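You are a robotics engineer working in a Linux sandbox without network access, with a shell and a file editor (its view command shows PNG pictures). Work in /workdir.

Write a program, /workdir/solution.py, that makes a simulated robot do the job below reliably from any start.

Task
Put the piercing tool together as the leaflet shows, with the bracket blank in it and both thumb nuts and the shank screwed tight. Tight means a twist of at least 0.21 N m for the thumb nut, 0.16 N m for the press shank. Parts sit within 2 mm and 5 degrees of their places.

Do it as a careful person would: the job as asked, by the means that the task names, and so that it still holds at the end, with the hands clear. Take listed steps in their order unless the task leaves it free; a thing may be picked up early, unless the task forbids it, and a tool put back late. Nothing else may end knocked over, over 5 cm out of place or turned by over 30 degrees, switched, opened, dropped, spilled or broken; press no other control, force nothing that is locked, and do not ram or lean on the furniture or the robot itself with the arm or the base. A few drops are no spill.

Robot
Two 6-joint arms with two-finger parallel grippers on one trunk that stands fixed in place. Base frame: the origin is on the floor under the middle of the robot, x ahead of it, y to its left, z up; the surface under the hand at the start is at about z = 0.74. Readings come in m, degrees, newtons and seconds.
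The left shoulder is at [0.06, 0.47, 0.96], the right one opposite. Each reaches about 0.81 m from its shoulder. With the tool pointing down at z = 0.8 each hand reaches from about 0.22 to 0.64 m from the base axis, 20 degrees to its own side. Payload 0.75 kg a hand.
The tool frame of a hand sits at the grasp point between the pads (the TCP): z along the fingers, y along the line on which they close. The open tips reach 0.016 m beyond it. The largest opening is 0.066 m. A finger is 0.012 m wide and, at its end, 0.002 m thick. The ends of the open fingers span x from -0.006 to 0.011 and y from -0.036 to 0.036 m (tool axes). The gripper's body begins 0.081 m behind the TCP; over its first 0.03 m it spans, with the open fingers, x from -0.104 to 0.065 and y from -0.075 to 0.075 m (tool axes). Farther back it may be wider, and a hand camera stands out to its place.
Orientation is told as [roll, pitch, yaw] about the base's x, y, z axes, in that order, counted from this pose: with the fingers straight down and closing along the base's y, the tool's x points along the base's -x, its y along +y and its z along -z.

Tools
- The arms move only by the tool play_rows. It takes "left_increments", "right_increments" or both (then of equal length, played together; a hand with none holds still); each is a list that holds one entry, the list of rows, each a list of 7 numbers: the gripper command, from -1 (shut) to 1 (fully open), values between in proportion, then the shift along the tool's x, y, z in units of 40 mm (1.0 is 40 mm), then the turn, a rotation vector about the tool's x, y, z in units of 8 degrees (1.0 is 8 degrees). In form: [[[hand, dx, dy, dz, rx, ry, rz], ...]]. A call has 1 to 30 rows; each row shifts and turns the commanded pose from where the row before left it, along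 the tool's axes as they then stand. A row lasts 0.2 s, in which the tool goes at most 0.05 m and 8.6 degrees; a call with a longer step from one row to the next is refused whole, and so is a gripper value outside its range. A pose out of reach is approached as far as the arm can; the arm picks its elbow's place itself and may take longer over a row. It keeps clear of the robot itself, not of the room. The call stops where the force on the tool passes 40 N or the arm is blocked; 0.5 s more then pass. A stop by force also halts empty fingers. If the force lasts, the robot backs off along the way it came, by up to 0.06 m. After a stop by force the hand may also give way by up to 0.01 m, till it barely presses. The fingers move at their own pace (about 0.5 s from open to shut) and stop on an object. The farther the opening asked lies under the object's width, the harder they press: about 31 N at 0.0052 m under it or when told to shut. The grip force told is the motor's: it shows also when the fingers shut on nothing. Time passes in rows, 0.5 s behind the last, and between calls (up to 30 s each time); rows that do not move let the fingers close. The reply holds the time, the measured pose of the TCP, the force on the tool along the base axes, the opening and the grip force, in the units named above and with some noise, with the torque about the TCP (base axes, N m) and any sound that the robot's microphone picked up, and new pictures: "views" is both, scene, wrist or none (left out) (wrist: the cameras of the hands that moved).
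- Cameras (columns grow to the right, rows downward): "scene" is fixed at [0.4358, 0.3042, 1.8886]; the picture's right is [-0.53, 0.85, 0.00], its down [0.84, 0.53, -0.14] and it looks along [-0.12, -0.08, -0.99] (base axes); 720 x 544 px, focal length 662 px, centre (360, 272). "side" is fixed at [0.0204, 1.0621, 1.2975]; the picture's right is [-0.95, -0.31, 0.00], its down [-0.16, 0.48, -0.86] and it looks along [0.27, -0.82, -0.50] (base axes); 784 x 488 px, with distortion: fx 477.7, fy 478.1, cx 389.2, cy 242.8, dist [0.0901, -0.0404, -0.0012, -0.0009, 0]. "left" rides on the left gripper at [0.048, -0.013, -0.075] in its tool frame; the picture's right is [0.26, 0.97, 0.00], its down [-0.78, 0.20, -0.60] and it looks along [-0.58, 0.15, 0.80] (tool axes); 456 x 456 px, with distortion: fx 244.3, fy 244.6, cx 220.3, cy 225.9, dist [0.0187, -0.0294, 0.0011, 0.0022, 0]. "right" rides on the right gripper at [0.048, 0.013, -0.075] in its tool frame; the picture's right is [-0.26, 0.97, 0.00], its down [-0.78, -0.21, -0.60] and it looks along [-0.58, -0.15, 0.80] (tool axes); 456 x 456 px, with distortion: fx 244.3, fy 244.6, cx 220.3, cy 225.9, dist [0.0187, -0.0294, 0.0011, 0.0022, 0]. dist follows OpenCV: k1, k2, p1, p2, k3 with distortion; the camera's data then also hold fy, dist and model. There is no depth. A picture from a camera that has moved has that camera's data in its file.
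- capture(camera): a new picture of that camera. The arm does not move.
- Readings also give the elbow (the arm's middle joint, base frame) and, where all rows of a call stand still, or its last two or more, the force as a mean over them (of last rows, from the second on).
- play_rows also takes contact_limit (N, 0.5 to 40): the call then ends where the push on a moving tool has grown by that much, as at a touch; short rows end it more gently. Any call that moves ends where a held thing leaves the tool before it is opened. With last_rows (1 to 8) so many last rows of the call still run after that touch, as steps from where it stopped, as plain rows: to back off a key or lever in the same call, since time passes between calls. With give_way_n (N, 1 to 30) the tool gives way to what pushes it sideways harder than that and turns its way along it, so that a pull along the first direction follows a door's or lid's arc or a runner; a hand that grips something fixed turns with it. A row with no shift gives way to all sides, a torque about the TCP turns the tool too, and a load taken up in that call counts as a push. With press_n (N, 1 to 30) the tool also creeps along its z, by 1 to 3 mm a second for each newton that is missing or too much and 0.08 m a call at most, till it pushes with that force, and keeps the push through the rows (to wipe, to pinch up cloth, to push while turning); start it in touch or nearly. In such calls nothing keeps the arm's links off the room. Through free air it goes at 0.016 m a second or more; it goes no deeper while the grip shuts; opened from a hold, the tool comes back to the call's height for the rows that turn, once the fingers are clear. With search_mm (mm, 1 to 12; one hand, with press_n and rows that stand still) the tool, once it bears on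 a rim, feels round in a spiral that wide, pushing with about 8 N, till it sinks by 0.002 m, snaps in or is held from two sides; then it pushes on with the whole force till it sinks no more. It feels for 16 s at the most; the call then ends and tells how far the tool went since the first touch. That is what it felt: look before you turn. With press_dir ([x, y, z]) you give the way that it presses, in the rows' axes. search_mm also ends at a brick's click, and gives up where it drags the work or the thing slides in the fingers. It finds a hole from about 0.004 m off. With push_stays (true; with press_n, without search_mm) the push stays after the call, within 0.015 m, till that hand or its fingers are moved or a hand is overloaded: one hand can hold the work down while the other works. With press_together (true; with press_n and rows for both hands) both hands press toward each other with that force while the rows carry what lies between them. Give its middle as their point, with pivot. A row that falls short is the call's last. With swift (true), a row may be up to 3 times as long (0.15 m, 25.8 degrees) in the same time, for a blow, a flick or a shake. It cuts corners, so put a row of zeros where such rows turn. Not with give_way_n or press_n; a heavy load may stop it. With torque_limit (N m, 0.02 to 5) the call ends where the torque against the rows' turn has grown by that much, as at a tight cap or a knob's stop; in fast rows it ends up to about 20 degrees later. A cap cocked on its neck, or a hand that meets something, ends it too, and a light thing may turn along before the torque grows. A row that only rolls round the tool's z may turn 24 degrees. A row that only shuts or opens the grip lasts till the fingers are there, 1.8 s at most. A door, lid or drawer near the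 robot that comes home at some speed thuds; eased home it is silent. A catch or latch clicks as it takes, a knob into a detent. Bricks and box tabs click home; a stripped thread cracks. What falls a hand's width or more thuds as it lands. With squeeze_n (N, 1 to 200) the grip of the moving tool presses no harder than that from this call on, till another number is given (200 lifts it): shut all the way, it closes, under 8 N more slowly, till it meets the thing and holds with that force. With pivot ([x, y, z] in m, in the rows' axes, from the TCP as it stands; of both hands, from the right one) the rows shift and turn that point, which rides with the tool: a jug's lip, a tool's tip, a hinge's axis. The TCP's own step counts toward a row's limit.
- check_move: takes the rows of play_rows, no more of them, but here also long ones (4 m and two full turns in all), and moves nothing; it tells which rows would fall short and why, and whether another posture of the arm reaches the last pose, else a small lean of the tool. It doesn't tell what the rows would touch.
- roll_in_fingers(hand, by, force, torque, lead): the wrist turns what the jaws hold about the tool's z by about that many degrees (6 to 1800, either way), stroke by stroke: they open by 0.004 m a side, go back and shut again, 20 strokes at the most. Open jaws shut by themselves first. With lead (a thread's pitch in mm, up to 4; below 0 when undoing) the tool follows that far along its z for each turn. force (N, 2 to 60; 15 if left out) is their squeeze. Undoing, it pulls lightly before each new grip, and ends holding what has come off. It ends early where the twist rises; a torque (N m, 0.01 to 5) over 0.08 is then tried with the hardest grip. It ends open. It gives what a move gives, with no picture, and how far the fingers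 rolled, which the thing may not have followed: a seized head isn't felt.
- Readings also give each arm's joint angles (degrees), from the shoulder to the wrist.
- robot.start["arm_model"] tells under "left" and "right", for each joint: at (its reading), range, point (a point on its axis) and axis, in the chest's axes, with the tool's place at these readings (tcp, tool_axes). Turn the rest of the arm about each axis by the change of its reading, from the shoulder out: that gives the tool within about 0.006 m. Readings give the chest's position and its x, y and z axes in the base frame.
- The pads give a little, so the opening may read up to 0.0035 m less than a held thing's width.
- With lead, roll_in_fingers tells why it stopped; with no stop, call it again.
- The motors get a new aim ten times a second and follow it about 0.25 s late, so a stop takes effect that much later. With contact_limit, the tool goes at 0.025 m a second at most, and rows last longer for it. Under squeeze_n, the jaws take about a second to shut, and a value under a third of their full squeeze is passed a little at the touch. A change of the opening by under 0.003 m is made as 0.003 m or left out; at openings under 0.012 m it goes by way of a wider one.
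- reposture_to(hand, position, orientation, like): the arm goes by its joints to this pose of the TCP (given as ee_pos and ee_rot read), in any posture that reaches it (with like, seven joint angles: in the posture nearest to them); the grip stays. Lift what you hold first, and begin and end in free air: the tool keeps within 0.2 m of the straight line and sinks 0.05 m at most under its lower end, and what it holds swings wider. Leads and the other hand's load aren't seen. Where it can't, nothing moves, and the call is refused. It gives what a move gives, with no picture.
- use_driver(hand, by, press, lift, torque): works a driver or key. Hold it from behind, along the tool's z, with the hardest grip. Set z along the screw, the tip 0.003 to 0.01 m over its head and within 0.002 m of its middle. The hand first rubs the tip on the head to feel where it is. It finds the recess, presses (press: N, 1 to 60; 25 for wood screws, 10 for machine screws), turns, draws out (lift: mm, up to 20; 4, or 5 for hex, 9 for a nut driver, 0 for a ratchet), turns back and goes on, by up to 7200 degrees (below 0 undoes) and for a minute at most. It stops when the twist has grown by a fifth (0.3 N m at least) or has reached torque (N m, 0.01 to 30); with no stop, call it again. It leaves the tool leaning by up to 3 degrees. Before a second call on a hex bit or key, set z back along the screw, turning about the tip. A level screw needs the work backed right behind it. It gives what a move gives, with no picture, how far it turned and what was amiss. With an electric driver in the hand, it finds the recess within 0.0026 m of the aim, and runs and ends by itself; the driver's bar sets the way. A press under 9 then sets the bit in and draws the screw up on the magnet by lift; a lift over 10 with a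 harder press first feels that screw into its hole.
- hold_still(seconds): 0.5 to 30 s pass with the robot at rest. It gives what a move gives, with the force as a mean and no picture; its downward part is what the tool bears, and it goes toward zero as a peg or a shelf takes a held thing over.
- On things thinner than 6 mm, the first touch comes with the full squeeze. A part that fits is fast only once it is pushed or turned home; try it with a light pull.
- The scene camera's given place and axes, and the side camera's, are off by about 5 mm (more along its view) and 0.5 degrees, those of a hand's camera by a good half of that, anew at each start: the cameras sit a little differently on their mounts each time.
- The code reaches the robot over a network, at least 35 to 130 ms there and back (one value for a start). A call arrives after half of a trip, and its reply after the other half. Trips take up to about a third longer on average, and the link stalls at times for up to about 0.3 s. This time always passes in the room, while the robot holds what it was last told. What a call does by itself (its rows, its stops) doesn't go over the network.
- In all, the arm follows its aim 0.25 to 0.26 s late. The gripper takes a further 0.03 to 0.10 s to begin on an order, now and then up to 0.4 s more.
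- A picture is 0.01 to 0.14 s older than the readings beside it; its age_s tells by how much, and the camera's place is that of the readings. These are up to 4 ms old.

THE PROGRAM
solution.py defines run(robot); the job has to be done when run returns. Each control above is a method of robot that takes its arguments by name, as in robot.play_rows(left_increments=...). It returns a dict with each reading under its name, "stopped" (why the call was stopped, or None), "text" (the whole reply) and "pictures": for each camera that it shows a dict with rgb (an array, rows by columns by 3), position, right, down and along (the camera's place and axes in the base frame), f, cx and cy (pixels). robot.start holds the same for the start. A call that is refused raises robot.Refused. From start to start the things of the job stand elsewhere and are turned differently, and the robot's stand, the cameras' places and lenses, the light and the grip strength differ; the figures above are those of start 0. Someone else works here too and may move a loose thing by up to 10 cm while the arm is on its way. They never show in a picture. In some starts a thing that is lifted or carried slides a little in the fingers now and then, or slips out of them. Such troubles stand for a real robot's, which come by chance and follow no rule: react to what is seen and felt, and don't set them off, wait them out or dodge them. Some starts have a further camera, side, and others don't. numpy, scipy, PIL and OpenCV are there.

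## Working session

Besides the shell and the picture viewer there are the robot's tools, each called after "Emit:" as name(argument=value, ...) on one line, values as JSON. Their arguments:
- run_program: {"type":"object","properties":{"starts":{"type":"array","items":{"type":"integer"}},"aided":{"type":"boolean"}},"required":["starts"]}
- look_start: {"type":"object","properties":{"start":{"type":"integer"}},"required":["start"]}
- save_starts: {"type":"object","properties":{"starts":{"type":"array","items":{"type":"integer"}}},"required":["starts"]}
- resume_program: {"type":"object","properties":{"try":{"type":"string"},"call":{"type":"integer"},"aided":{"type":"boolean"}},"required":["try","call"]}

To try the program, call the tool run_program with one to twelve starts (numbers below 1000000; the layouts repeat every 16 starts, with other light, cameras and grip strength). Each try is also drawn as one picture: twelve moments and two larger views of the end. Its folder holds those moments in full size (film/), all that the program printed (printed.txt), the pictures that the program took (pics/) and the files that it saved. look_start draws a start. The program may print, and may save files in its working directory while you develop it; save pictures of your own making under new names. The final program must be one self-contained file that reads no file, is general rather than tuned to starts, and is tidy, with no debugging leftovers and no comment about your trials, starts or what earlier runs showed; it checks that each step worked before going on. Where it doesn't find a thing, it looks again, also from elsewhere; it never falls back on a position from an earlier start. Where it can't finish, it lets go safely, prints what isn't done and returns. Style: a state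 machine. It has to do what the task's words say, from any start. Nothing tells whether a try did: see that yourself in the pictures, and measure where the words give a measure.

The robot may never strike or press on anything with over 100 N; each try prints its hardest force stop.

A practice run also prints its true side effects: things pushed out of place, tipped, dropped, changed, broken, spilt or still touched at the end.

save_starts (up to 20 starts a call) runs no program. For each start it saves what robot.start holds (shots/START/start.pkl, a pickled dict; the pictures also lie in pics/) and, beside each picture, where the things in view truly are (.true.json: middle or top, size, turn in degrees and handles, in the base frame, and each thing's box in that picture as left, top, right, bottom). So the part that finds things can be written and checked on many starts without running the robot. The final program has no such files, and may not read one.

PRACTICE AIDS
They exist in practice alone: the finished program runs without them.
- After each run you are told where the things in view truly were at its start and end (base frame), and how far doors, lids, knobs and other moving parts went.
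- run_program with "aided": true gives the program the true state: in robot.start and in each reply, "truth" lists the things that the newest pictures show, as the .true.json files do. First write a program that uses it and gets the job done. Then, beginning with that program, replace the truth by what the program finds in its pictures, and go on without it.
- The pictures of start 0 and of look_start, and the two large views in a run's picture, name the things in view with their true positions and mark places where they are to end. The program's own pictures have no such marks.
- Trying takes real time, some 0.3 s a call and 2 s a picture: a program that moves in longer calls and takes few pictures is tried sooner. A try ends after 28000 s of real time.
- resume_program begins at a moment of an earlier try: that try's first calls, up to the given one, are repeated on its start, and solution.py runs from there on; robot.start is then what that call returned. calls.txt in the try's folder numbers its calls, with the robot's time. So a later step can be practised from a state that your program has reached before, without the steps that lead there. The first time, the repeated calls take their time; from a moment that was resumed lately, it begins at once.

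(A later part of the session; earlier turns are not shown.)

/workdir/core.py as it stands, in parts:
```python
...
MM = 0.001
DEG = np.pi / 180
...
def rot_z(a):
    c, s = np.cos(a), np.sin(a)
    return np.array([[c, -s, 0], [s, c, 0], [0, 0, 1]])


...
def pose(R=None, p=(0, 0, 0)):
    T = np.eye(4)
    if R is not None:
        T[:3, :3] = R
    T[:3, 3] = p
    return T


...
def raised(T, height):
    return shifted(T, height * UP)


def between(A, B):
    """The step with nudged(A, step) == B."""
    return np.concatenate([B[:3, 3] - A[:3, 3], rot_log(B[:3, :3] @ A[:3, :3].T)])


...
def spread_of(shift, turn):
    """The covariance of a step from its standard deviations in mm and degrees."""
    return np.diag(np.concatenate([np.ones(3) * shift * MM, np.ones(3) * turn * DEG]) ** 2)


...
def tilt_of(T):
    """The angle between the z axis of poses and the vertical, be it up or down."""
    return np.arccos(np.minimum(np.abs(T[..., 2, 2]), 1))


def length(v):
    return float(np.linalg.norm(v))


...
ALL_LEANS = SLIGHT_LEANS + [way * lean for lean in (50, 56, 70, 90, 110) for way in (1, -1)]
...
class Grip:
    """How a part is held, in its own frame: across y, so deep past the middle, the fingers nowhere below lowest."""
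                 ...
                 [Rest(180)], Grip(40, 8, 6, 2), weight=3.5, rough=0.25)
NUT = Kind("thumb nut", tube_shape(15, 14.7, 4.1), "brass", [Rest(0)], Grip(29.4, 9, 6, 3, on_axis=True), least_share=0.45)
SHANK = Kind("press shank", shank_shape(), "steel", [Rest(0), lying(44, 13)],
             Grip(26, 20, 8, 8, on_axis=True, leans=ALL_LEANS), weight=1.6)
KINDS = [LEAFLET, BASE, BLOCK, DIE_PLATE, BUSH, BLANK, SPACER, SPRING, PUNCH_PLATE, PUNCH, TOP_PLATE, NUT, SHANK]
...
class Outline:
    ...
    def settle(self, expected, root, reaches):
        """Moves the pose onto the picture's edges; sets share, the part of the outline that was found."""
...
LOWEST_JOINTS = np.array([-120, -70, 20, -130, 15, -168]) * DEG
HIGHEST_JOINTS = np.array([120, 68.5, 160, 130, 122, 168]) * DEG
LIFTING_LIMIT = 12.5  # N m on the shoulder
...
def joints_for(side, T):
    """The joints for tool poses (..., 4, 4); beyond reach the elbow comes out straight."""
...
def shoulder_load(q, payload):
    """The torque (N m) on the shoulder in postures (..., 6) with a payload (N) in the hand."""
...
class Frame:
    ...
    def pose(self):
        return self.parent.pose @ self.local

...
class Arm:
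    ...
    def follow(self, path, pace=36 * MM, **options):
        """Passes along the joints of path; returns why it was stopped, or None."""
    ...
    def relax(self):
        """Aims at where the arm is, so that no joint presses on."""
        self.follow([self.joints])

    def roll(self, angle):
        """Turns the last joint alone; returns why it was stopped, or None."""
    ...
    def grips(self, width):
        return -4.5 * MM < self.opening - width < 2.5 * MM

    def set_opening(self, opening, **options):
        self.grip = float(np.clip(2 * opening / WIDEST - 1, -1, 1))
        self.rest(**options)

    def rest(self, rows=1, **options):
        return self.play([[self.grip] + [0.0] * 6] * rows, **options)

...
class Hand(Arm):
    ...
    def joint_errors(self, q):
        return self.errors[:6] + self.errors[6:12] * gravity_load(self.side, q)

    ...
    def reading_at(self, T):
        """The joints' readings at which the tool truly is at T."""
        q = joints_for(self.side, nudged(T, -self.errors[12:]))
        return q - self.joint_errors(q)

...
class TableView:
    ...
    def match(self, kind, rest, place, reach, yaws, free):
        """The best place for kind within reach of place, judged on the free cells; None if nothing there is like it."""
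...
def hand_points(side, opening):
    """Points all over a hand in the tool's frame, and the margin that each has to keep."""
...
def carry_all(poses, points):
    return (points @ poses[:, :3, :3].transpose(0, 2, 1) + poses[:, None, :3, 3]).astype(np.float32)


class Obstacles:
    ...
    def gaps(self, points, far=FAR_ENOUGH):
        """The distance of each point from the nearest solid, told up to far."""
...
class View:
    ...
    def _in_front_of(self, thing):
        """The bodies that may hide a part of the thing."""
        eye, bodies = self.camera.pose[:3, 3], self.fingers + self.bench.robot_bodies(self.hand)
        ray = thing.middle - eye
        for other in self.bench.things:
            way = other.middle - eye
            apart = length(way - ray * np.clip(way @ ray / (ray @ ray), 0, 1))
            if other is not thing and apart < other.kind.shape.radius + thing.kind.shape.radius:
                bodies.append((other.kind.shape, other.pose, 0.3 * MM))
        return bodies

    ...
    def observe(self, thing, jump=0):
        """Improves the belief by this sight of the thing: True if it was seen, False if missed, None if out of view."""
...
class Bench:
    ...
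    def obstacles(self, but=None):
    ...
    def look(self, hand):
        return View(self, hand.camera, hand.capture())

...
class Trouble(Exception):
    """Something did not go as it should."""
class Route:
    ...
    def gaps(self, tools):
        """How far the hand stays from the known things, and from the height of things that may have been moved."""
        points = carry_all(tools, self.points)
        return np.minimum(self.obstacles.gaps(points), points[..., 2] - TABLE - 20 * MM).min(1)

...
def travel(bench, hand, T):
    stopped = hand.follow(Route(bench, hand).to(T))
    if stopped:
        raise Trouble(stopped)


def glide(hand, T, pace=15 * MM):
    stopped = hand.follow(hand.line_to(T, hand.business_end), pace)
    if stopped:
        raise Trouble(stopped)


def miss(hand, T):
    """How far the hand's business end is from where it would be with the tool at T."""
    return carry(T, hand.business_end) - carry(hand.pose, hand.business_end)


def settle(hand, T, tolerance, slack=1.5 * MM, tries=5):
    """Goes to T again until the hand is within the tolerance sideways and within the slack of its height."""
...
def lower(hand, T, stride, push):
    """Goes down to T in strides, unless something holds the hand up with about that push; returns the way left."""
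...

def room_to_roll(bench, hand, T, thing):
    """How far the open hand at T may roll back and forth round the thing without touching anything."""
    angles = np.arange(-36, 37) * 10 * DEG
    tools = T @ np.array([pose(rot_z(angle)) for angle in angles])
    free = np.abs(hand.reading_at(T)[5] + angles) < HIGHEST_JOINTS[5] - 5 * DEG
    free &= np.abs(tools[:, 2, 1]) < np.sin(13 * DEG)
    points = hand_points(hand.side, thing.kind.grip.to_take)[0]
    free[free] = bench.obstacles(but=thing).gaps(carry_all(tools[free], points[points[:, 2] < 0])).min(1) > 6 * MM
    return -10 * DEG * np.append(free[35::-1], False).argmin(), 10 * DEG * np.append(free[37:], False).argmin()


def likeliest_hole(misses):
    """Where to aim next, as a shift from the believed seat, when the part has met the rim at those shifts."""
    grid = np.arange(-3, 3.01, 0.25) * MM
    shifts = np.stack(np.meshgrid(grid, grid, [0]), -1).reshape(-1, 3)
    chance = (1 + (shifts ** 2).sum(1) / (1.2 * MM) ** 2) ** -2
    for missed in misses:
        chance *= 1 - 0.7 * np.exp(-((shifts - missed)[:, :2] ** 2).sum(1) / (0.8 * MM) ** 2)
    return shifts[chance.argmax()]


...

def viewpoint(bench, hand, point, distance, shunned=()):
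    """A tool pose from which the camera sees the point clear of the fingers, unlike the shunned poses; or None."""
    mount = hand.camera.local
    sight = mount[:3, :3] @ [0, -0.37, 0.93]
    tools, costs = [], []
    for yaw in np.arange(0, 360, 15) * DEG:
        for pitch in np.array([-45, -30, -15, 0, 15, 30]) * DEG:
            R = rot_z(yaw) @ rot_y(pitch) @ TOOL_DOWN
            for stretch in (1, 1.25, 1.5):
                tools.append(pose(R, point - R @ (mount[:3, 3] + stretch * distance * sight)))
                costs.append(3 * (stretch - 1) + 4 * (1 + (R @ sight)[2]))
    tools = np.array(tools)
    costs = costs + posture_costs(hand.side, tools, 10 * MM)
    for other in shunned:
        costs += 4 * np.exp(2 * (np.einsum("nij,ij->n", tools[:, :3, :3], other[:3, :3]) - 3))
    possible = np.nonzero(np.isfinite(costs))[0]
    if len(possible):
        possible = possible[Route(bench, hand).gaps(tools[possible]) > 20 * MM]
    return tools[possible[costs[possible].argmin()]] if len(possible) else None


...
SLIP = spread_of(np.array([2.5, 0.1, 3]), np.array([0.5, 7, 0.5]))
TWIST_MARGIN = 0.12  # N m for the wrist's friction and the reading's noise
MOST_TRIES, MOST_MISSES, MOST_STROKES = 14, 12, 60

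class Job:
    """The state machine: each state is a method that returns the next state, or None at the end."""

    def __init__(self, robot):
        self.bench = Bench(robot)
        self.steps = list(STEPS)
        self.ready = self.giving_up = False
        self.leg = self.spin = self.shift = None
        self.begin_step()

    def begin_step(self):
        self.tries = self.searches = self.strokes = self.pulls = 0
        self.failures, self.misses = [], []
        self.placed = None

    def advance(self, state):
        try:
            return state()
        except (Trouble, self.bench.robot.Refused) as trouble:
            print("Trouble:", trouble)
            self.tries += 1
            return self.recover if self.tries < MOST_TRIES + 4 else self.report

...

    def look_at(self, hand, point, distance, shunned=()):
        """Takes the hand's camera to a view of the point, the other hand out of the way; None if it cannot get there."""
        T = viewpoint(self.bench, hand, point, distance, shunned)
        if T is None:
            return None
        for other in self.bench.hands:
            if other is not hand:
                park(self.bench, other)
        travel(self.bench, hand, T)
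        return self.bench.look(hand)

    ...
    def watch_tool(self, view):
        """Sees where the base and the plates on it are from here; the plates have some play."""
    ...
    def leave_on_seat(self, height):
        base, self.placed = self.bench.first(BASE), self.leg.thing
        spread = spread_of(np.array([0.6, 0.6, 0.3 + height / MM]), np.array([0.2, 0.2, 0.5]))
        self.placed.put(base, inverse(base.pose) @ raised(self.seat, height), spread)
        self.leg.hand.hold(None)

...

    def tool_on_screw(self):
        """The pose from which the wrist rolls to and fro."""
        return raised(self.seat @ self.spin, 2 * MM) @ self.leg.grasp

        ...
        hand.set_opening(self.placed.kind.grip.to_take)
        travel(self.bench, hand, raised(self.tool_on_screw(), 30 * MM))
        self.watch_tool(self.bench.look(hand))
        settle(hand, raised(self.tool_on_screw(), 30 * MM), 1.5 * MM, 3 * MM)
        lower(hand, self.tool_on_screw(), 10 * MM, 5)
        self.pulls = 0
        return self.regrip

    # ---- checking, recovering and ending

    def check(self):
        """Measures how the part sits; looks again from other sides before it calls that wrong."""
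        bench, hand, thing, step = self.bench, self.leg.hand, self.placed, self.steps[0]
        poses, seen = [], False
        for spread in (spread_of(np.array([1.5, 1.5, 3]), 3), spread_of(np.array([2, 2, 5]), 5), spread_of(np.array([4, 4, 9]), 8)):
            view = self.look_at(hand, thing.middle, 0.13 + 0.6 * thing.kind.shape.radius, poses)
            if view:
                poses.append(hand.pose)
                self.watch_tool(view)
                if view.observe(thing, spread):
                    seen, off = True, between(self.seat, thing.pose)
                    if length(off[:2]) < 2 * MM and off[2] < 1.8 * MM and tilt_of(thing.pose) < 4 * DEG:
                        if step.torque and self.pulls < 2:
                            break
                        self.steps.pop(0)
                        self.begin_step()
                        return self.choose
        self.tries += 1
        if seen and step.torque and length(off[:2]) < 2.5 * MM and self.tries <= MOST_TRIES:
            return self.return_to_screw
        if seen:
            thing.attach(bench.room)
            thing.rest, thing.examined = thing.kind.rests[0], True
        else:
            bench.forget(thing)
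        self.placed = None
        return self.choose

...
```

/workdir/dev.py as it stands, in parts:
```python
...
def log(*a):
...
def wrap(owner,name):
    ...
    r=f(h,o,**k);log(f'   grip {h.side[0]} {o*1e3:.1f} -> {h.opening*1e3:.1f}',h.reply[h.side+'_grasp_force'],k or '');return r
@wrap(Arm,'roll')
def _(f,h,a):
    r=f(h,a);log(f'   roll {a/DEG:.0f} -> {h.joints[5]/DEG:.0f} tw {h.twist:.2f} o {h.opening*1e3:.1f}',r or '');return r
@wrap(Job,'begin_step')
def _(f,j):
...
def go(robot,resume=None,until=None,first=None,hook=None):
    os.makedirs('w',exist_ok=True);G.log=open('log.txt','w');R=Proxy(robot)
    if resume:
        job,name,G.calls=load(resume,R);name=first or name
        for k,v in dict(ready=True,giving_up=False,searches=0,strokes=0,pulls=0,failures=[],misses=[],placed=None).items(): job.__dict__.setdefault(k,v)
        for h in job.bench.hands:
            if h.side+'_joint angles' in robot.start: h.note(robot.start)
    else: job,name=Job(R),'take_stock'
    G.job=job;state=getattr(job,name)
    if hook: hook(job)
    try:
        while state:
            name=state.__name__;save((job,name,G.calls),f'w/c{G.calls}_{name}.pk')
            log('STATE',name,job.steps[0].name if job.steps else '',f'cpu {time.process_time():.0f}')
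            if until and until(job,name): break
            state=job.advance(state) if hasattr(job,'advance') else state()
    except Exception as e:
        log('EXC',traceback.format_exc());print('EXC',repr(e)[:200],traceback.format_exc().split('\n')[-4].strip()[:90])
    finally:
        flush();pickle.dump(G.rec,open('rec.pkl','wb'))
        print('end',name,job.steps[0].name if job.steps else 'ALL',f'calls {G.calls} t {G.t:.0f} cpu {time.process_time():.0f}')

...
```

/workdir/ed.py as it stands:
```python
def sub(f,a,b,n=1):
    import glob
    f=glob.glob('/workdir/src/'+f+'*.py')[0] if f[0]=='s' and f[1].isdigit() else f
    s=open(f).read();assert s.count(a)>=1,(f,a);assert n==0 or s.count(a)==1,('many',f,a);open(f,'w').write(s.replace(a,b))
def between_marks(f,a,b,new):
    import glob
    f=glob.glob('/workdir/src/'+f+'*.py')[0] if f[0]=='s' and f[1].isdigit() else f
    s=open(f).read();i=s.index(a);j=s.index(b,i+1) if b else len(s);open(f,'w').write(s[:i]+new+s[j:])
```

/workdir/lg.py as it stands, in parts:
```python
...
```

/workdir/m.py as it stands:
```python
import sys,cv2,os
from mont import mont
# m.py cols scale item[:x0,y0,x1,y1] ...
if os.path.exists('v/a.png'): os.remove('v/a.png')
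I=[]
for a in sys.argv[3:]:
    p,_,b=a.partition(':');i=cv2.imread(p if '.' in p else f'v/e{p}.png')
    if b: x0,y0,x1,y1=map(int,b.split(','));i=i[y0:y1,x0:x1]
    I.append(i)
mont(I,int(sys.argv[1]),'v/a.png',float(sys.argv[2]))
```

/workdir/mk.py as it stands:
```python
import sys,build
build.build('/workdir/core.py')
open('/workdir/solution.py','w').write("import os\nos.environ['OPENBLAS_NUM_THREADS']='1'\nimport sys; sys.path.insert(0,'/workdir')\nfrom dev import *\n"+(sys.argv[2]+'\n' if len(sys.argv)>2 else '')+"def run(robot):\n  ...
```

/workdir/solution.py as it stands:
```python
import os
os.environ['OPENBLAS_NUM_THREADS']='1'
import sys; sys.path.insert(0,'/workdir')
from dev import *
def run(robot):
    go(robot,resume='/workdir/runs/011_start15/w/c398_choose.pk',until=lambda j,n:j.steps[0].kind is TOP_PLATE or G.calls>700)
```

View /workdir/v/a.png

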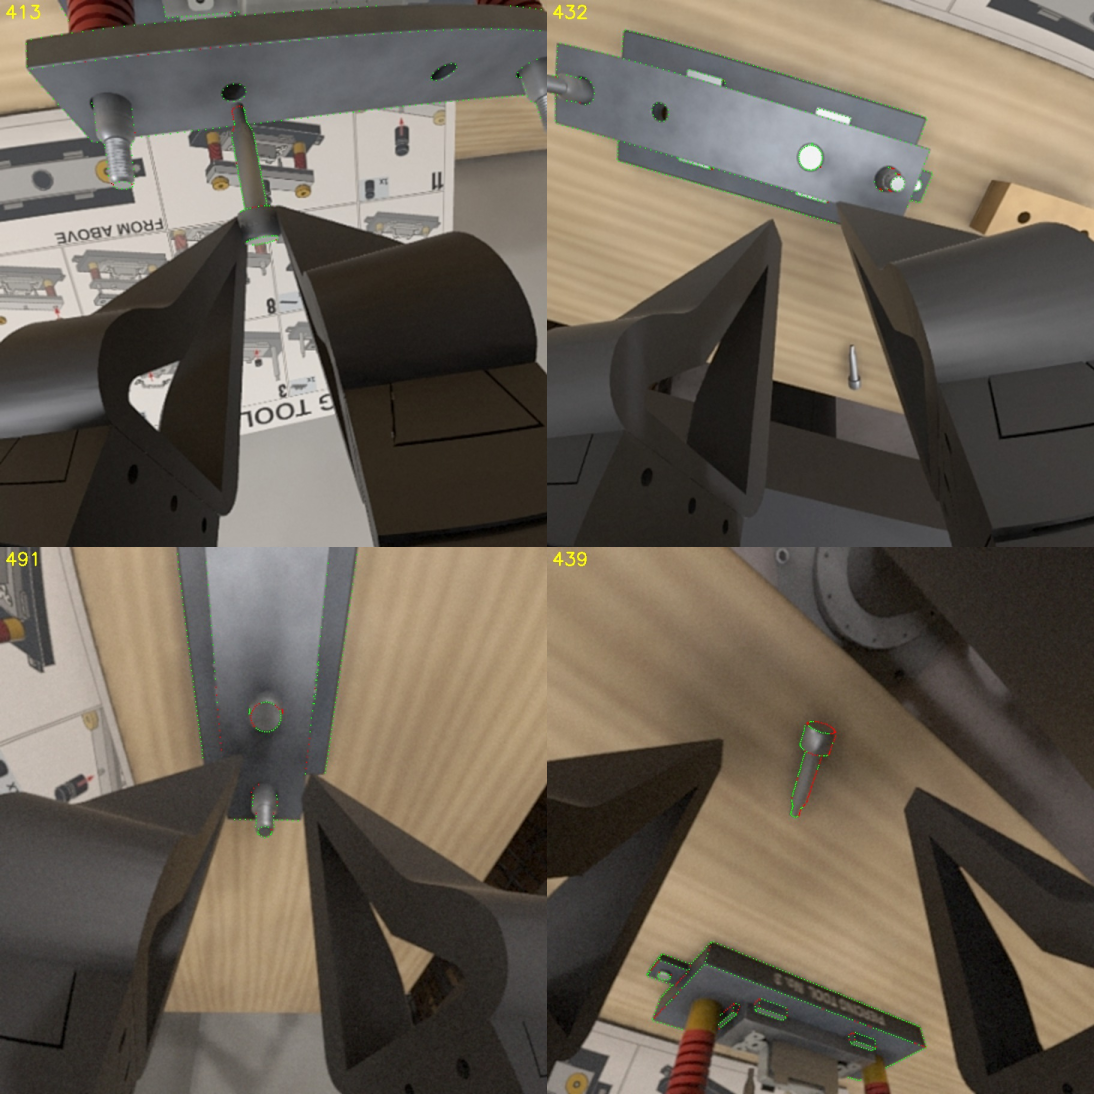

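```bash
cd /workdir && python - <<'E'
from ed import *
sub('s70','''def viewpoint(bench, hand, point, distance, shunned=()):
    """A tool pose from which the camera sees the point clear of the fingers, unlike the shunned poses; or None."""''','''def viewpoint(bench, hand, point, distance, shunned, slant):
    """A tool pose, unlike the shunned ones, from which the camera sees the point past the fingers at about that slant."""''')
sub('s70',"4 * (1 + (R @ sight)[2]))","2 * (1 + 3 * slant) * (np.arccos(-(R @ sight)[2]) - slant) ** 2)")
sub('s80','''    def look_at(self, hand, point, distance, shunned=()):''','''    def look_at(self, hand, point, distance, shunned=(), slant=0.0):''')
sub('s80',"distance, shunned)\n","distance, shunned, slant)\n")
between_marks('s80','        poses, seen = [], False','        self.tries += 1\n        if seen and','''        poses, off = [], None
        for spread in (spread_of(np.array([1.2, 1.2, 2]), 2), spread_of(np.array([2, 2, 5]), 5), spread_of(np.array([4, 4, 9]), 8)):
            view = self.look_at(hand, thing.middle, 0.12 + 0.6 * thing.kind.shape.radius, poses, 45 * DEG)
            if view:
                poses.append(hand.pose)
                self.watch_tool(view)
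                if view.observe(thing, spread):
                    off = between(self.seat, thing.pose)
                    if length(off[:2]) < 2 * MM and off[2] < 1.8 * MM and tilt_of(thing.pose) < 4 * DEG:
                        if step.torque and self.pulls < 2:
                            break
                        self.steps.pop(0)
                        self.begin_step()
                        return self.choose
''')
sub('s80',"if seen and step.torque","if off is not None and step.torque")
sub('s80',"        if seen:\n","        if off is not None:\n")
E
python mk.py "resume='/workdir/runs/018_start15/w/c489_check.pk',until=lambda j,n:G.calls>1500"; python -c "import core"
```

```text
(no output)
```

Emit:
resume_program(try="018_start15", call=489, aided=true)

```text
start 15: the program ran to its end; ended at 1805 s after 941 calls; force stops 4, the hardest at 44 N; side effects: none; picture: runs/019_start15/film.png
truly, at the start (base frame, m): die plate middle [0.445, 0.282, 0.759], turned -14.0 degrees; bracket blank middle [0.314, 0.532, 0.75], turned -51.0 degrees; punch plate middle [0.53, 0.516, 0.745], turned -120.0 degrees; top plate middle [0.501, -0.291, 0.753], turned -124.0 degrees; die bush middle [0.353, 0.111, 0.747], turned 179.0 degrees; brass spacer middle [0.341, 0.317, 0.75], turned -116.0 degrees; die spring middle [0.575, 0.33, 0.759], turned 171.0 degrees; piercing punch middle [0.25, -0.028, 0.745], turned -68.0 degrees; die bush middle [0.364, 0.424, 0.747], turned 49.0 degrees; brass spacer middle [0.341, 0.197, 0.75], turned 128.0 degrees; die spring middle [0.248, 0.11, 0.759], turned 63.0 degrees; piercing punch middle [0.374, -0.226, 0.745], turned 165.0 degrees; thumb nut middle [0.696, -0.215, 0.747], turned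 99.0 degrees; thumb nut middle [0.262, -0.242, 0.747], turned -81.0 degrees; press shank middle [0.345, -0.349, 0.753], turned -155.0 degrees; leaflet middle [0.613, 0.045, 0.883], turned -90.0 degrees
truly, at the end (base frame, m): die plate middle [0.435, 0.105, 0.777], turned 90.0 degrees; bracket blank middle [0.435, 0.105, 0.782], turned -90.0 degrees; punch plate middle [0.435, 0.105, 0.821], turned 90.0 degrees; top plate middle [0.435, 0.104, 0.839], turned -90.0 degrees; die bush middle [0.435, 0.064, 0.765], turned 88.0 degrees; brass spacer middle [0.435, 0.188, 0.768], turned 3.0 degrees; die spring middle [0.435, 0.021, 0.797], turned 141.0 degrees; piercing punch middle [0.435, 0.146, 0.812], turned 113.0 degrees; brass spacer middle [0.435, 0.021, 0.768], turned 172.0 degrees; die spring middle [0.436, 0.189, 0.797], turned 82.0 degrees; piercing punch middle [0.435, 0.064, 0.812], turned 100.0 degrees; thumb nut middle [0.696, -0.215, 0.747], turned 99.0 degrees; thumb nut middle [0.435, 0.021, 0.848], turned 130.0 degrees; press shank middle [0.345, -0.349, 0.753], turned -155.0 degrees
[1139] Trouble: the fingers miss the thumb nut
[1172] Trouble: stopped in row 3 (right hand): the force on the tool passed its limit at 40 N (the readings are from 
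[1241] Trouble: the fingers miss the thumb nut
[1284] Trouble: the fingers miss the thumb nut
[1348] Trouble: stopped in row 3 (right hand): the force on the tool passed its limit at 40 N (the readings are from 
[1385] Trouble: stopped in row 3 (right hand): the force on the tool passed its limit at 44 N (the readings are from 
[1420] Trouble: stopped in row 3 (right hand): the force on the tool passed its limit at 41 N (the readings are from 
[1426] Trouble: the right arm fell short
[1430] Not done: thumb nut on the right, thumb nut on the left, press shank
end report thumb nut on the right calls 1430 t 1805 cpu 32
```

```bash
cd /workdir && python lg.py 019_start15 489 1140 "move|base|plate|grip |block|survey|roll|truth|regrip|turn" | cut -c1-130; python lg.py 019_start15 489 1140 | grep -c "turn"; python lg.py 019_start15 1100 1175 "see base|see.*plate" | cut -c1-110
```

```text
489 *check punch L
491 see punch 0.79 n80 d0.8 [-0.1 0.7 -1. -0. 0.6 0. ]
491 DONE punch L tries 2 misses 0 strokes 0 [-0.3 0.2 -0.1] tilt 0.6
559 *choose nut R
561 plan nut(264,-244) 0.0s right lean 10 cost 4.4 stop None
561 *pick nut R
564 see nut 0.76 n294 d1.2 [-0.8 1.9 0.9 0.1 -0.3 -0. ]
571 see nut 0.71 n417 d1.3 [0.6 0.2 0.4 -0.1 -0.4 -0. ]
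573 *lift nut R
575 see nut 0.76 n335 d1.4 [-1. -0.5 0.9 0.6 -3.6 0.1]
575 *bring nut R
577 *line_up nut R
578 see nut 0.81 n350 d1.2 [0.4 -0.2 -0.5 0.8 0.8 0.1]
584 see nut 0.81 n349 d0.9 [0.2 -0.1 -0.2 0.6 0.2 0.1]
585 *insert nut R
593 see nut 0.86 n323 d2.5 JUMP [0.2 0.1 -2.4 0.9 -6.9 0.8]
593 *back_off nut R
593 touch nut 0.2
594 *line_up nut R
596 see nut 0.89 n321 d1.2 [-0.2 0.1 -0.1 0.6 -1. 0.3]
601 see nut 0.75 n319 d0.3 [-0.4 -0. 0.2 0.2 -0.8 0. ]
604 *insert nut R
608 see nut 0.78 n332 d0.6 [0. -0.1 0.2 0.4 0.8 0. ]
611 *start_thread nut R
1139 PRINT Trouble: the fingers miss the nut
1139 *recover nut R
34
1101 roll 10 -> 84 tw 0.05 o 10.1 
1102 grip r 38.4 -> 38.1 0.0 
1102 *regrip nut R
1103 move r 0.0 off [-0.4 0.5 0.2 0.1 0.1 -0. ] F [-0.7 -0.3 -0.8] 
1104 roll -70 -> 15 tw -0.06 o 38.1 
1105 see base 0.68 n1653 d1.1 [-0.2 -0.3 0.4 0. -0.1 -0.1]
1106 move r 0.0 off [-0.3 -0.4 1.1 -0.1 0.1 -0. ] F [-3. -4.9 -1. ] 
1107 grip r 0.0 -> 29.1 21.5 
1107 *turn nut R
1108 roll 10 -> 24 tw 0.06 o 27.7 
1109 roll 10 -> 34 tw 0.32 o 27.4 
1111 roll 10 -> 44 tw 0.35 o 27.7 
1113 roll 10 -> 54 tw 0.03 o 27.4 
1114 roll 10 -> 64 tw 0.13 o 25.5 
1115 roll 10 -> 74 tw 0.16 o 21.6 
1117 grip r 38.4 -> 38.4 0.1 
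1117 *regrip nut R
1118 move r 0.0 off [0.4 0.3 4.5 0. -0.1 -0. ] F [-4.7 -6.2 0.8] 
1119 roll -70 -> 5 tw -0.05 o 38.4 
1120 see base 0.69 n1278 d1.4 [0.3 0.2 -1.1 0. -0. -0.1]
1121 move r 3.5 off [-0.8 0.2 -1.2 -0. 0.1 -0.1] F [2.6 3.4 1.6] 
1122 move r 0.0 off [-0. -0.5 -1. -0.1 0.1 0. ] F [-1.7 -1.5 -0.6] 
1123 grip r 0.0 -> 28.8 20.9 
1123 *turn nut R
1124 roll 10 -> 14 tw 0.18 o 27.7 
1126 roll 10 -> 24 tw 0.19 o 26.3 
1128 roll 10 -> 33 tw 0.37 o 26.3 
1130 roll 10 -> 44 tw -0.12 o 23.5 
1131 grip r 38.4 -> 38.4 0.0 
1131 *regrip nut R
1132 move r 0.0 off [-0.6 -0.6 0.2 -0.2 0.1 -0. ] F [-0.4 -0.9 -1.1] 
1133 roll -70 -> -25 tw -0.04 o 38.6 
1134 see base 0.83 n991 d2.1 [-0.4 -0.4 -0.4 -0.2 0.5 0.1]
1135 move r 6.0 off [0.2 -0.5 -2.6 -0. -0.2 -0.1] F [-4.2 -7.2 -0.4] 
1136 move r 2.7 off [1.1 1.9 3. 0.4 -0.2 -0.1] F [-3.2 -5.7 -1.3] 
1137 move r 3.6 off [-0.1 -0.6 -1.9 -0.1 -0. -0.1] F [-1.3 -1.6 2.1] 
1138 move r 0.0 off [-0.4 -0.3 -3.2 -0.2 0.2 0. ] F [2.6 3.4 -0.5] 
1139 grip r 0.0 -> 35.3 21.5 
1139 PRINT Trouble: the fingers miss the nut
1139 *recover nut R
1142 grip r 34.4 -> 35.6 2.8 
1143 move r 49.9 off [1.6 1. 0.8 0.2 -0.2 0.1] F [-4.2 -7.8 -0.8] 
1143 *check nut R
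1144 move r 9.6 off [-0.9 -2.1 -0.8 -0.4 0.3 0.5] F [5.8 8. 1.9] 
1145 see base 0.72 n1448 d1.9 [0.3 -0.2 -0.4 0.2 -0.2 -0.1]
1145 see nut 0.84 n246 d1.6 [1.2 0.6 -5.7 0.1 0.7 -0. ]
1145 *return_to_screw nut R
1146 grip r 38.4 -> 38.4 0.1 
1147 move r 14.3 off [-2.8 -2.4 -0.5 -0.4 0.4 -0.3] F [1.6 1.2 -0.4] 
1148 see base 0.86 n903 d1.0 [0.1 -0.5 0.2 -0. 0. 0.1]
1149 move r 4.1 off [-0.8 0.9 0.7 0.3 0.2 -0.1] F [0.5 1.1 -0.5] 
1150 move r 10.1 off [-1.1 0. -2.9 -0.2 -0. -0. ] F [-4.4 -6.4 -0.9] 
1151 move r 7.2 off [0.2 1.4 2.1 0. -0.3 0.1] F [2.8 3.9 1.2] 
1152 move r 12.2 off [0.7 0.1 0.5 -0. -0.2 0.1] F [3.2 5. -0.3] 
1153 move r 2.1 off [0.9 1.4 2. 0.5 -0.4 0.2] F [-0.3 1.2 2.7] 
1154 move r 3.9 off [1.2 1.3 2. 0.4 -0.4 0.2] F [0.7 1.3 0.6] 
1154 *regrip nut R
1155 move r 0.0 off [0.8 0.5 -0.3 0.1 -0.2 0. ] F [2.1 2. -1. ] 
1156 roll -10 -> -162 tw -0.06 o 38.4 
1157 see base 0.80 n845 d0.8 [-0.2 -0.4 0.2 -0. 0. 0.1]
1158 move r 0.0 off [0. 0.2 0.3 0. -0. 0. ] F [-2.1 -3.6 0. ] 
1159 grip r 0.0 -> 29.1 21.3 
1159 *turn nut R
1160 roll 35 -> -129 tw 0.36 o 28.3 
1162 roll 10 -> -118 tw 0.08 o 26.6 
1163 reply play_rows ['stopped in row 2 (right hand): the held thing left the tool; the commanded pose is now 
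1163 roll 35 -> -83 tw -0.01 o 0.0 stopped in row 2 (right hand): the held thing left the tool; the commanded 
1164 grip r 38.4 -> 38.1 0.1 
1164 *regrip nut R
1165 move r 0.0 off [-0. 0.1 0. 0. -0. 0. ] F [-3.1 -3.5 -0.7] 
1166 roll -80 -> -161 tw -0.42 o 38.6 
1167 see base 0.77 n1258 d2.2 [-0.7 -0.1 -0. 0.3 -0.2 0.1]
1168 move r 30.8 off [27.7 -9.1 8.5 1.9 -2.7 -2.7] F [21.9 17. -2.3] 
1169 move r 30.4 off [27.4 -8.7 8.3 1.7 -2.5 -2.7] F [13.9 5.6 2.8] 
1170 move r 29.9 off [27.2 -8.4 8.5 1.8 -2.7 -2.6] F [25.6 14.8 6.7] 
1171 move r 29.7 off [26.9 -8.3 8.3 1.7 -2.7 -2.4] F [31. 17.5 6.3] 
1172 reply play_rows ['stops so far: 1, the hardest at 40 N', 'stopped in row 3 (right hand): the force on the
1172 move r 29.3 off [28.4 -9.5 8.6 1.8 -2.9 -2.6] F [-0.5 -2.1 -0.7] stopped in row 3 (
1172 PRINT Trouble: stopped in row 3 (right hand): the force on the tool passed its limit at 40 N (the reading
1172 *recover nut R
1173 reply play_rows ['stops so far: 1, the hardest at 40 N']
1174 reply play_rows ['stops so far: 1, the hardest at 40 N']
1175 reply play_rows ['stops so far: 1, the hardest at 40 N']
1175 move r 30.3 off [-2.1 -0.9 -8.6 -0.4 0.7 0.1] F [-3.9 -5.8 -0.9] 
1175 *check nut R
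```

```bash
cd /workdir && python - <<'E'
import re
out=''
for l in open('runs/019_start15/log.txt'):
    m=re.match(r'\[(\d+) (\d+)s\] +(.*)',l)
    if not m or not 611<=int(m[1])<=1100: continue
    s=m[3]
    if s.startswith('STATE turn'): out+=f'\n{m[1]}:'
    r=re.match(r'roll (\d+) -> (-?\d+) tw (\S+) o (\S+)',s)
    if r: out+=f' {r[2]}/{float(r[3])*100:.0f}'+(f'({r[4]})' if float(r[4])<26.5 else '')
print(out)
E
R=runs/019_start15/w; ls $R | grep "^o" | sort -V | sed -n '22,26p;44,50p' | tr '\n' ' '
```

```text
611: -113/15 -78/11 -43/24 -34/100
625: -93/5 -83/5 -73/9 -63/9 -53/11 -43/9 -33/10 -23/6 -13/10 -3/8 7/9 17/9 27/9 37/13 47/15 57/8 67/11 77/13 87/6 97/10 107/9 117/8 127/7 137/5 147/8 157/4
661: 97/8 107/9 117/4 127/9 136/9 147/8 156/8
678: 96/3 107/5 116/7 126/7 136/8 146/9 156/5
692: 96/7 106/12 116/8 126/7 136/11 146/12 156/7
706: 96/4 106/11 116/10 126/7 136/10 146/10 156/4
719: 95/8 106/8 115/8 126/8 136/4 145/10 156/8
738: 95/8 105/6 115/4 125/5 135/10 145/6 155/2
753: 94/9 104/7 114/8 124/6 134/10 144/9 154/7 157/4
768: 97/12 107/9 117/6 127/13 137/9 147/11 157/8
783: 96/8 106/7 116/3 126/7 136/7 146/5 156/4
797: 96/6 106/11 116/7 126/3 136/8 146/11 156/5
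813: 96/9 106/7 115/8 126/4 136/8 146/8 155/8
827: 95/7 106/6 116/11 125/9 135/8 145/12 155/11
840: 95/11 105/9 115/8 125/10 136/5 145/8 155/7
856: 95/7 105/7 115/8 125/9 135/9 145/8 155/7
871: 94/9 104/6 114/9 124/5 134/7 144/6 154/2
884: 94/7 104/6 114/7 124/9 134/4 144/7 154/8 157/12
899: 97/13 107/5 118/6 127/6 137/6 147/10 157/8
913: 97/7 107/8 117/9 127/9 137/10 147/9 157/5
928: 97/13 107/5 117/12 127/9 137/13 147/6 157/8
941: 97/14 107/12 116/9 127/8 137/12 147/7 156/7
954: 95/10 106/8 116/7 125/6 136/7 146/7 156/10
968: 96/9 105/8 115/7 126/9 135/9 145/12 155/10
985: 95/10 105/7 115/10 125/4 135/7 145/7 155/10
998: 95/8 105/6 115/6 126/9 135/9 145/7 156/7
1013: 96/9 106/7 116/4 126/6 135/8 145/8 156/5
1027: 95/13 106/5 115/10 125/10 136/6 145/12 155/8
1041: 95/7 105/7 115/13 125/25 135/27 145/24 154/39(26.3)
1062: 94/17
1071: 34/32 44/25 55/7(25.5) 64/16(24.4)
1087: 4/21 14/13 24/6 34/43 43/42 54/31 64/10 74/27(26.3)
o596.jpg o601.jpg o608.jpg o622.jpg o655.jpg o924.jpg o939.jpg o952.jpg o965.jpg o979.jpg o996.jpg o1010.jpg 
```

```bash
cd /workdir && python lg.py 019_start15 604 626 "see base" | cut -c1-150; sed -n '122,130p' runs/019_start15/calls.txt | cut -c1-200;  R=runs/019_start15/w; python m.py 3 0.75 $R/o601.jpg:200,100,700,600 $R/o608.jpg:200,100,700,600 $R/o622.jpg:200,100,700,600 $R/o1010.jpg:200,100,700,600 $R/o1120.jpg:200,100,700,600 $R/o1145.jpg:200,50,700,550
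```

```text
604 move r 4.3 off [0.4 -0.2 0. -0. 0.1 -0.2] F [-3.5 -3.2 -0.2] 
604 *insert nut R
605 move r 3.0 off [-0.3 -0.1 -1.2 -0.2 0.2 -0.1] F [3.7 5.7 0.2] 
606 move r 1.9 off [-0.5 -0. 1. -0.1 0.1 0. ] F [2.8 4.4 0.4] 
607 move r 3.1 off [-0.6 -0.1 -0.3 -0.1 0.1 0.1] F [-1.7 -2.5 0.5] 
608 see nut 0.78 n332 d0.6 [0. -0.1 0.2 0.4 0.8 0. ]
608 truth tilt 2 mine 0.2 err [0.3 -4.1 -0.3] ('ref', array([1.9, -4.1, -0.1]))
609 move r 3.1 off [0.4 0.7 1.6 0.3 -0.2 0.3] F [-0.5 0.3 1.4] 
610 move r 4.6 off [0.6 0.6 3.5 0.3 -0.3 0.2] F [-0.7 -0.7 4.9] 
611 move r 6.3 off [1.2 1. 5.8 0.6 -0.6 0.2] F [-0.8 -0.6 4.2] 
611 *start_thread nut R
611 *turn nut R
612 roll 35 -> -113 tw 0.15 o 27.7 
614 roll 35 -> -78 tw 0.11 o 27.4 
615 roll 35 -> -43 tw 0.24 o 27.2 
617 roll 10 -> -34 tw 1.00 o 27.4 
619 grip r 38.4 -> 37.5 0.1 
619 *regrip nut R
620 move r 0.0 off [0.3 -0.1 0.5 0.1 0.1 -0.1] F [-0.4 -1.4 0.3] 
621 roll -70 -> -102 tw -0.02 o 38.6 
622 see base 0.86 n821 d1.2 [-0.2 -0.3 -0.3 -0.2 -0.1 0. ]
622 see top plate 0.93 n387 d3.2 [0.2 -0.4 1.1 0.1 0.1 -0.1]
622 see punch plate 0.96 n125 d1.2 [-0.5 0.2 0. -0. -0. 0.2]
623 move r 3.8 off [1.2 -0.8 -0.3 -0.1 -0.4 0.3] F [-5.2 -7. -0.8] 
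624 move r 0.0 off [0.4 1.9 0.6 0.4 -0. 0. ] F [2.1 4.7 0.8] 
625 grip r 0.0 -> 29.1 21.6 
625 *turn nut R
626 roll 10 -> -93 tw 0.05 o 29.1 
122 244.7 s play_rows
123 245.7 s play_rows
124 247.4 s play_rows
125 248.2 s play_rows
126 253.5 s play_rows
127 254.2 s play_rows
128 255.2 s play_rows
129 256.0 s play_rows
130 256.8 s play_rows
```

View /workdir/v/a.png

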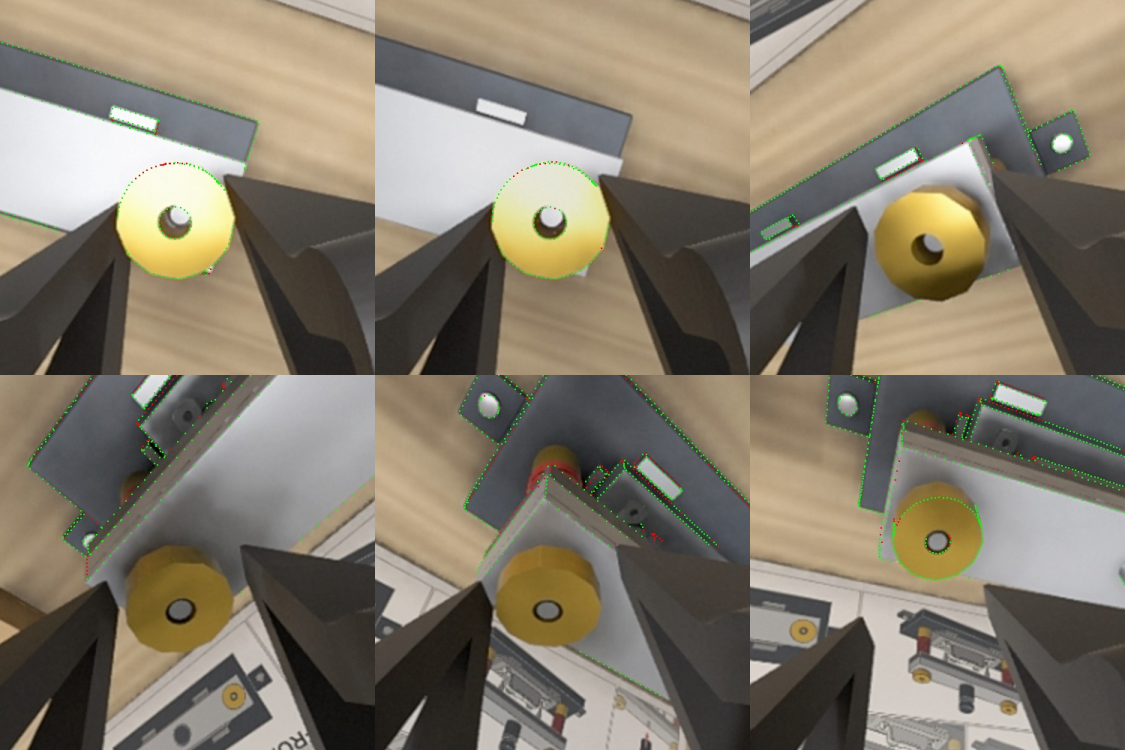

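```bash
cd /workdir && grep -h "grip . 0.0" runs/01[0-9]*/log.txt -m1 | awk '{print $NF, $(NF-1)}' | tr '\n' ';'; python - <<'E'
from ed import *
between_marks('s70','def room_to_roll','def likeliest_hole','''def room_to_turn(bench, hand, tool_at_angle, thing):
    """The angles between which the open hand may turn to and fro round the thing without touching anything."""
    tools = np.array([tool_at_angle(angle) for angle in np.arange(-34, 35) * 10 * DEG])
    q = joints_for(hand.side, tools)
    q = q - hand.joint_errors(q[34])
    free = (np.minimum(q - LOWEST_JOINTS, HIGHEST_JOINTS - q).min(1) > 3 * DEG) & (q[:, 2] > min(32 * DEG, q[34, 2] - 3 * DEG))
    free &= shoulder_load(q, 0) < max(LIFTING_LIMIT, shoulder_load(q[34], 0) + 0.1)
    points = hand_points(hand.side, thing.kind.grip.to_take)[0]
    free[free] = bench.obstacles(but=thing).gaps(carry_all(tools[free], points[points[:, 2] < 0])).min(1) > 6 * MM
    return -10 * DEG * np.append(free[33::-1], False).argmin(), 10 * DEG * np.append(free[35:], False).argmin()


''')
between_marks('s80','    def tool_on_screw','    # ---- checking','''    def tool_on_screw(self, angle):
        """The tool's pose on the part, turned clockwise about the screw's axis."""
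        return raised(self.seat @ self.spin @ pose(rot_z(-angle)), 3.5 * MM) @ self.leg.grasp

    def swing_to(self, angle):
        """Turns the hand about the screw: by the wrist alone if the tool is upright, else with the whole arm."""
        hand, start, self.angle = self.leg.hand, self.angle, angle
        if tilt_of(self.leg.grasp) < 1 * DEG:
            return hand.roll(angle - start)
        angles = np.linspace(start, angle, int(abs(angle - start) / (8 * DEG)) + 2)
        path, bias = np.array([hand.reading_at(self.tool_on_screw(angle)) for angle in angles]), hand.bias
        stopped = hand.follow(path[1:] + (hand.joints - path[0]) * (hand.grip < -0.9))
        hand.bias = bias
        return stopped

    def start_thread(self):
        self.leave_on_seat(4 * MM)
        self.angle = self.pulls = self.stiff_strokes = 0
        return self.turn

    def turn(self):
        """One stroke, in bits that get short as the twist rises; it ends before slipping fingers can creep off the part."""
        hand, grip = self.leg.hand, self.placed.kind.grip
        needed = self.steps[0].torque + TWIST_MARGIN + 0.1 * np.sin(tilt_of(hand.pose))
        start, end, peak = self.angle, room_to_turn(self.bench, hand, self.tool_on_screw, self.placed)[1], 0.0
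        while self.angle < end - 1 * DEG and peak < needed and hand.grips(grip.width + 1 * MM):
            if self.swing_to(min(end, self.angle + (8 if peak > STIFF or self.stiff_strokes else 30) * DEG)):
                break
            if hand.twist > STIFF - 0.02:
                hand.rest(3)
            peak = max(peak, hand.twist)
            if peak > STIFF:
                end = min(end, self.angle + 40 * DEG)
            elif self.angle - start > 45 * DEG:
                self.pulls = self.stiff_strokes = 0
        self.strokes += 1
        self.stiff_strokes += peak > STIFF
        self.pulls += peak >= needed
        done = self.pulls >= 2 or self.stiff_strokes >= MOST_STIFF_STROKES or self.strokes % MOST_STROKES == 0
        slipped_off = hand.opening < grip.width - 6 * MM
        if not slipped_off:
            hand.set_opening(grip.to_take)
        if done or slipped_off:
            self.leave_screw()
            return self.check if done else self.return_to_screw
        return self.regrip

    def leave_screw(self):
        glide(self.leg.hand, raised(self.leg.hand.pose, 30 * MM), 8 * MM)

    def regrip(self):
        hand, grip = self.leg.hand, self.placed.kind.grip
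        start, end = room_to_turn(self.bench, hand, self.tool_on_screw, self.placed)
        hand.relax()
        if self.swing_to(max(start, end - 90 * DEG) if self.stiff_strokes else start):
            raise Trouble("the hand does not turn back")
        self.watch_tool(self.bench.look(hand))
        goal = self.tool_on_screw(self.angle)
        if length(miss(hand, goal)) < 9 * MM:
            settle(hand, goal, (1.2 if self.stiff_strokes else 1.8) * MM, 2.2 * MM, 8)
            hand.set_opening(0)
            if hand.grips(grip.width):
                hand.relax()
                return self.turn
            hand.set_opening(grip.to_take)
        raise Trouble("the fingers miss the " + self.placed.kind.name)

    def return_to_screw(self):
        hand, self.angle = self.leg.hand, 0
        hand.set_opening(self.placed.kind.grip.to_take)
        travel(self.bench, hand, raised(self.tool_on_screw(0), 30 * MM))
        self.watch_tool(self.bench.look(hand))
        settle(hand, raised(self.tool_on_screw(0), 30 * MM), 1.5 * MM, 3 * MM)
        if lower(hand, self.tool_on_screw(0), 10 * MM, 5) > 4 * MM:
            raise Trouble("the fingers land on the " + self.placed.kind.name)
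        return self.regrip

''')
between_marks('s80','TWIST_MARGIN =','\n\nclass Job','''STIFF, TWIST_MARGIN = 0.16, 0.09  # N m: more than a free thread reads; the wrist's friction and the reading's noise
MOST_TRIES, MOST_MISSES, MOST_STROKES, MOST_STIFF_STROKES = 14, 12, 80, 12
''')
sub('s80',"self.strokes = self.pulls = 0\n        self.failures","self.strokes = self.stiff_strokes = self.pulls = 0\n        self.failures")
sub('s80',"self.leg = self.spin = self.shift = None","self.leg = self.spin = self.shift = self.angle = None")
sub('s80',"        self.tries += 1\n        if off is not None and step.torque and length(off[:2]) < 2.5 * MM and self.tries <= MOST_TRIES:\n","        self.tries += 1\n        if off is not None and step.torque and length(off[:2]) < 2.5 * MM and self.tries <= MOST_TRIES:\n            self.pulls, self.stiff_strokes = min(self.pulls, 1), min(self.stiff_strokes, 1)\n")
sub('s60',"other.pose, 0.3 * MM))","other.pose, -0.7 * MM))")
sub('s27',"Grip(29.4, 9, 6, 3, on_axis=True)","Grip(29.4, 9, 6, 3, on_axis=True, leans=UPRIGHT_OR_LEANING)")
sub('s27',"Grip(26, 20, 8, 8, on_axis=True, leans=ALL_LEANS)","Grip(26, 20, 8, 8, on_axis=True, leans=ALL_LEANS)")
sub('s27',", leans=UPRIGHT_OR_LEANING)",")")
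sub('dev.py',"strokes=0,pulls=0,","strokes=0,pulls=0,stiff_strokes=0,angle=0,")
between_marks('dev.py',"@wrap(Arm,'roll')","@wrap(Job,'begin_step')",'''@wrap(Job,'swing_to')
def _(f,j,a):
    a0=j.angle;r=f(j,a);h=j.leg.hand;e=h.pose[:3,:3].T@miss(h,j.tool_on_screw(a))*1e3
    log(f'   roll {(a-a0)/DEG:.0f} -> {a/DEG:.0f} tw {h.twist:.2f} o {h.opening*1e3:.1f}',e,r or '');return r
@wrap(Arm,'rest')
def _(f,h,rows=1,**k):
    r=f(h,rows,**k)
    if rows==3: log(f'   mean {h.twist:.2f}')
    return r
''')
E
grep -n "def tilt_of" -A4 src/s10*; cat > tw.py <<'E'
import re,sys
out=''
for l in open(f'runs/{sys.argv[1]}/log.txt'):
    m=re.match(r'\[(\d+) (\d+)s\] +(.*)',l)
    if not m or not int(sys.argv[2])<=int(m[1])<=int(sys.argv[3]): continue
    s=m[3]
    if s.startswith('STATE turn'): out+=f'\n{m[1]}:'
    elif s.startswith(('DONE','PRINT','STATE start','STATE return','STATE check')): out+='\n'+m[1]+' '+s[:80]
    r=re.match(r'roll (\d+) -> (-?\d+) tw (\S+) o (\S+) (\[.*\])',s)
    if r: out+=f' {float(r[3])*100:.0f}'+(f'({r[4]})' if len(sys.argv)>4 else '');last=r
    r2=re.match(r'mean (\S+)',s)
    if r2: out+=f'={float(r2[1])*100:.0f}'
    if s.startswith(('STATE regrip')) and out and 'last' in dir(): out+=f' |{last[2]} o{last[4]} '+re.sub(' +',' ',last[5])
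print(out)
E
python mk.py "resume='/workdir/runs/019_start15/w/c559_choose.pk',until=lambda j,n:G.calls>1700"; python -c "import core"
```

```text
31.5 17.7;29.0 17.8;33.1 17.7;31.7 17.7;31.2 17.7;22.0 17.8;21.6 17.9;29.2 17.8;30.7 10.2;20.8 39.8;21.8 28.8;21.0 12.6;20.7 12.6;21.1 39.8;101:def tilt_of(T):
102-    """The angle between the z axis of poses and the vertical, be it up or down."""
103-    return np.arccos(np.minimum(np.abs(T[..., 2, 2]), 1))
104-
105-
```

Emit:
resume_program(try="019_start15", call=559, aided=true)

```text
start 15: the program ran to its end; ended at 2239 s after 1143 calls; force stops 0; side effects: ds shank is still touched; picture: runs/020_start15/film.png
truly, at the start (base frame, m): die plate middle [0.445, 0.282, 0.759], turned -14.0 degrees; bracket blank middle [0.314, 0.532, 0.75], turned -51.0 degrees; punch plate middle [0.53, 0.516, 0.745], turned -120.0 degrees; top plate middle [0.501, -0.291, 0.753], turned -124.0 degrees; die bush middle [0.353, 0.111, 0.747], turned 179.0 degrees; brass spacer middle [0.341, 0.317, 0.75], turned -116.0 degrees; die spring middle [0.575, 0.33, 0.759], turned 171.0 degrees; piercing punch middle [0.25, -0.028, 0.745], turned -68.0 degrees; die bush middle [0.364, 0.424, 0.747], turned 49.0 degrees; brass spacer middle [0.341, 0.197, 0.75], turned 128.0 degrees; die spring middle [0.248, 0.11, 0.759], turned 63.0 degrees; piercing punch middle [0.374, -0.226, 0.745], turned 165.0 degrees; thumb nut middle [0.696, -0.215, 0.747], turned 99.0 degrees; thumb nut middle [0.262, -0.242, 0.747], turned -81.0 degrees; press shank middle [0.345, -0.349, 0.753], turned -155.0 degrees; leaflet middle [0.613, 0.045, 0.883], turned -90.0 degrees
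truly, at the end (base frame, m): die plate middle [0.435, 0.105, 0.777], turned 90.0 degrees; bracket blank middle [0.435, 0.105, 0.782], turned -90.0 degrees; punch plate middle [0.436, 0.105, 0.821], turned 90.0 degrees; top plate middle [0.435, 0.104, 0.839], turned -90.0 degrees; brass spacer middle [0.435, 0.188, 0.768], turned 3.0 degrees; piercing punch middle [0.435, 0.146, 0.812], turned 113.0 degrees; brass spacer middle [0.436, 0.021, 0.768], turned 172.0 degrees; die spring middle [0.436, 0.189, 0.797], turned 82.0 degrees; piercing punch middle [0.435, 0.063, 0.812], turned 98.0 degrees; thumb nut middle [0.435, 0.189, 0.848], turned -132.0 degrees; thumb nut middle [0.435, 0.021, 0.848], turned 133.0 degrees; press shank middle [0.239, -0.065, 0.762], turned -29.0 degrees; leaflet middle [0.613, 0.045, 0.883], turned -90.0 degrees
end lift press shank calls 1702 t 2239 cpu 46
```

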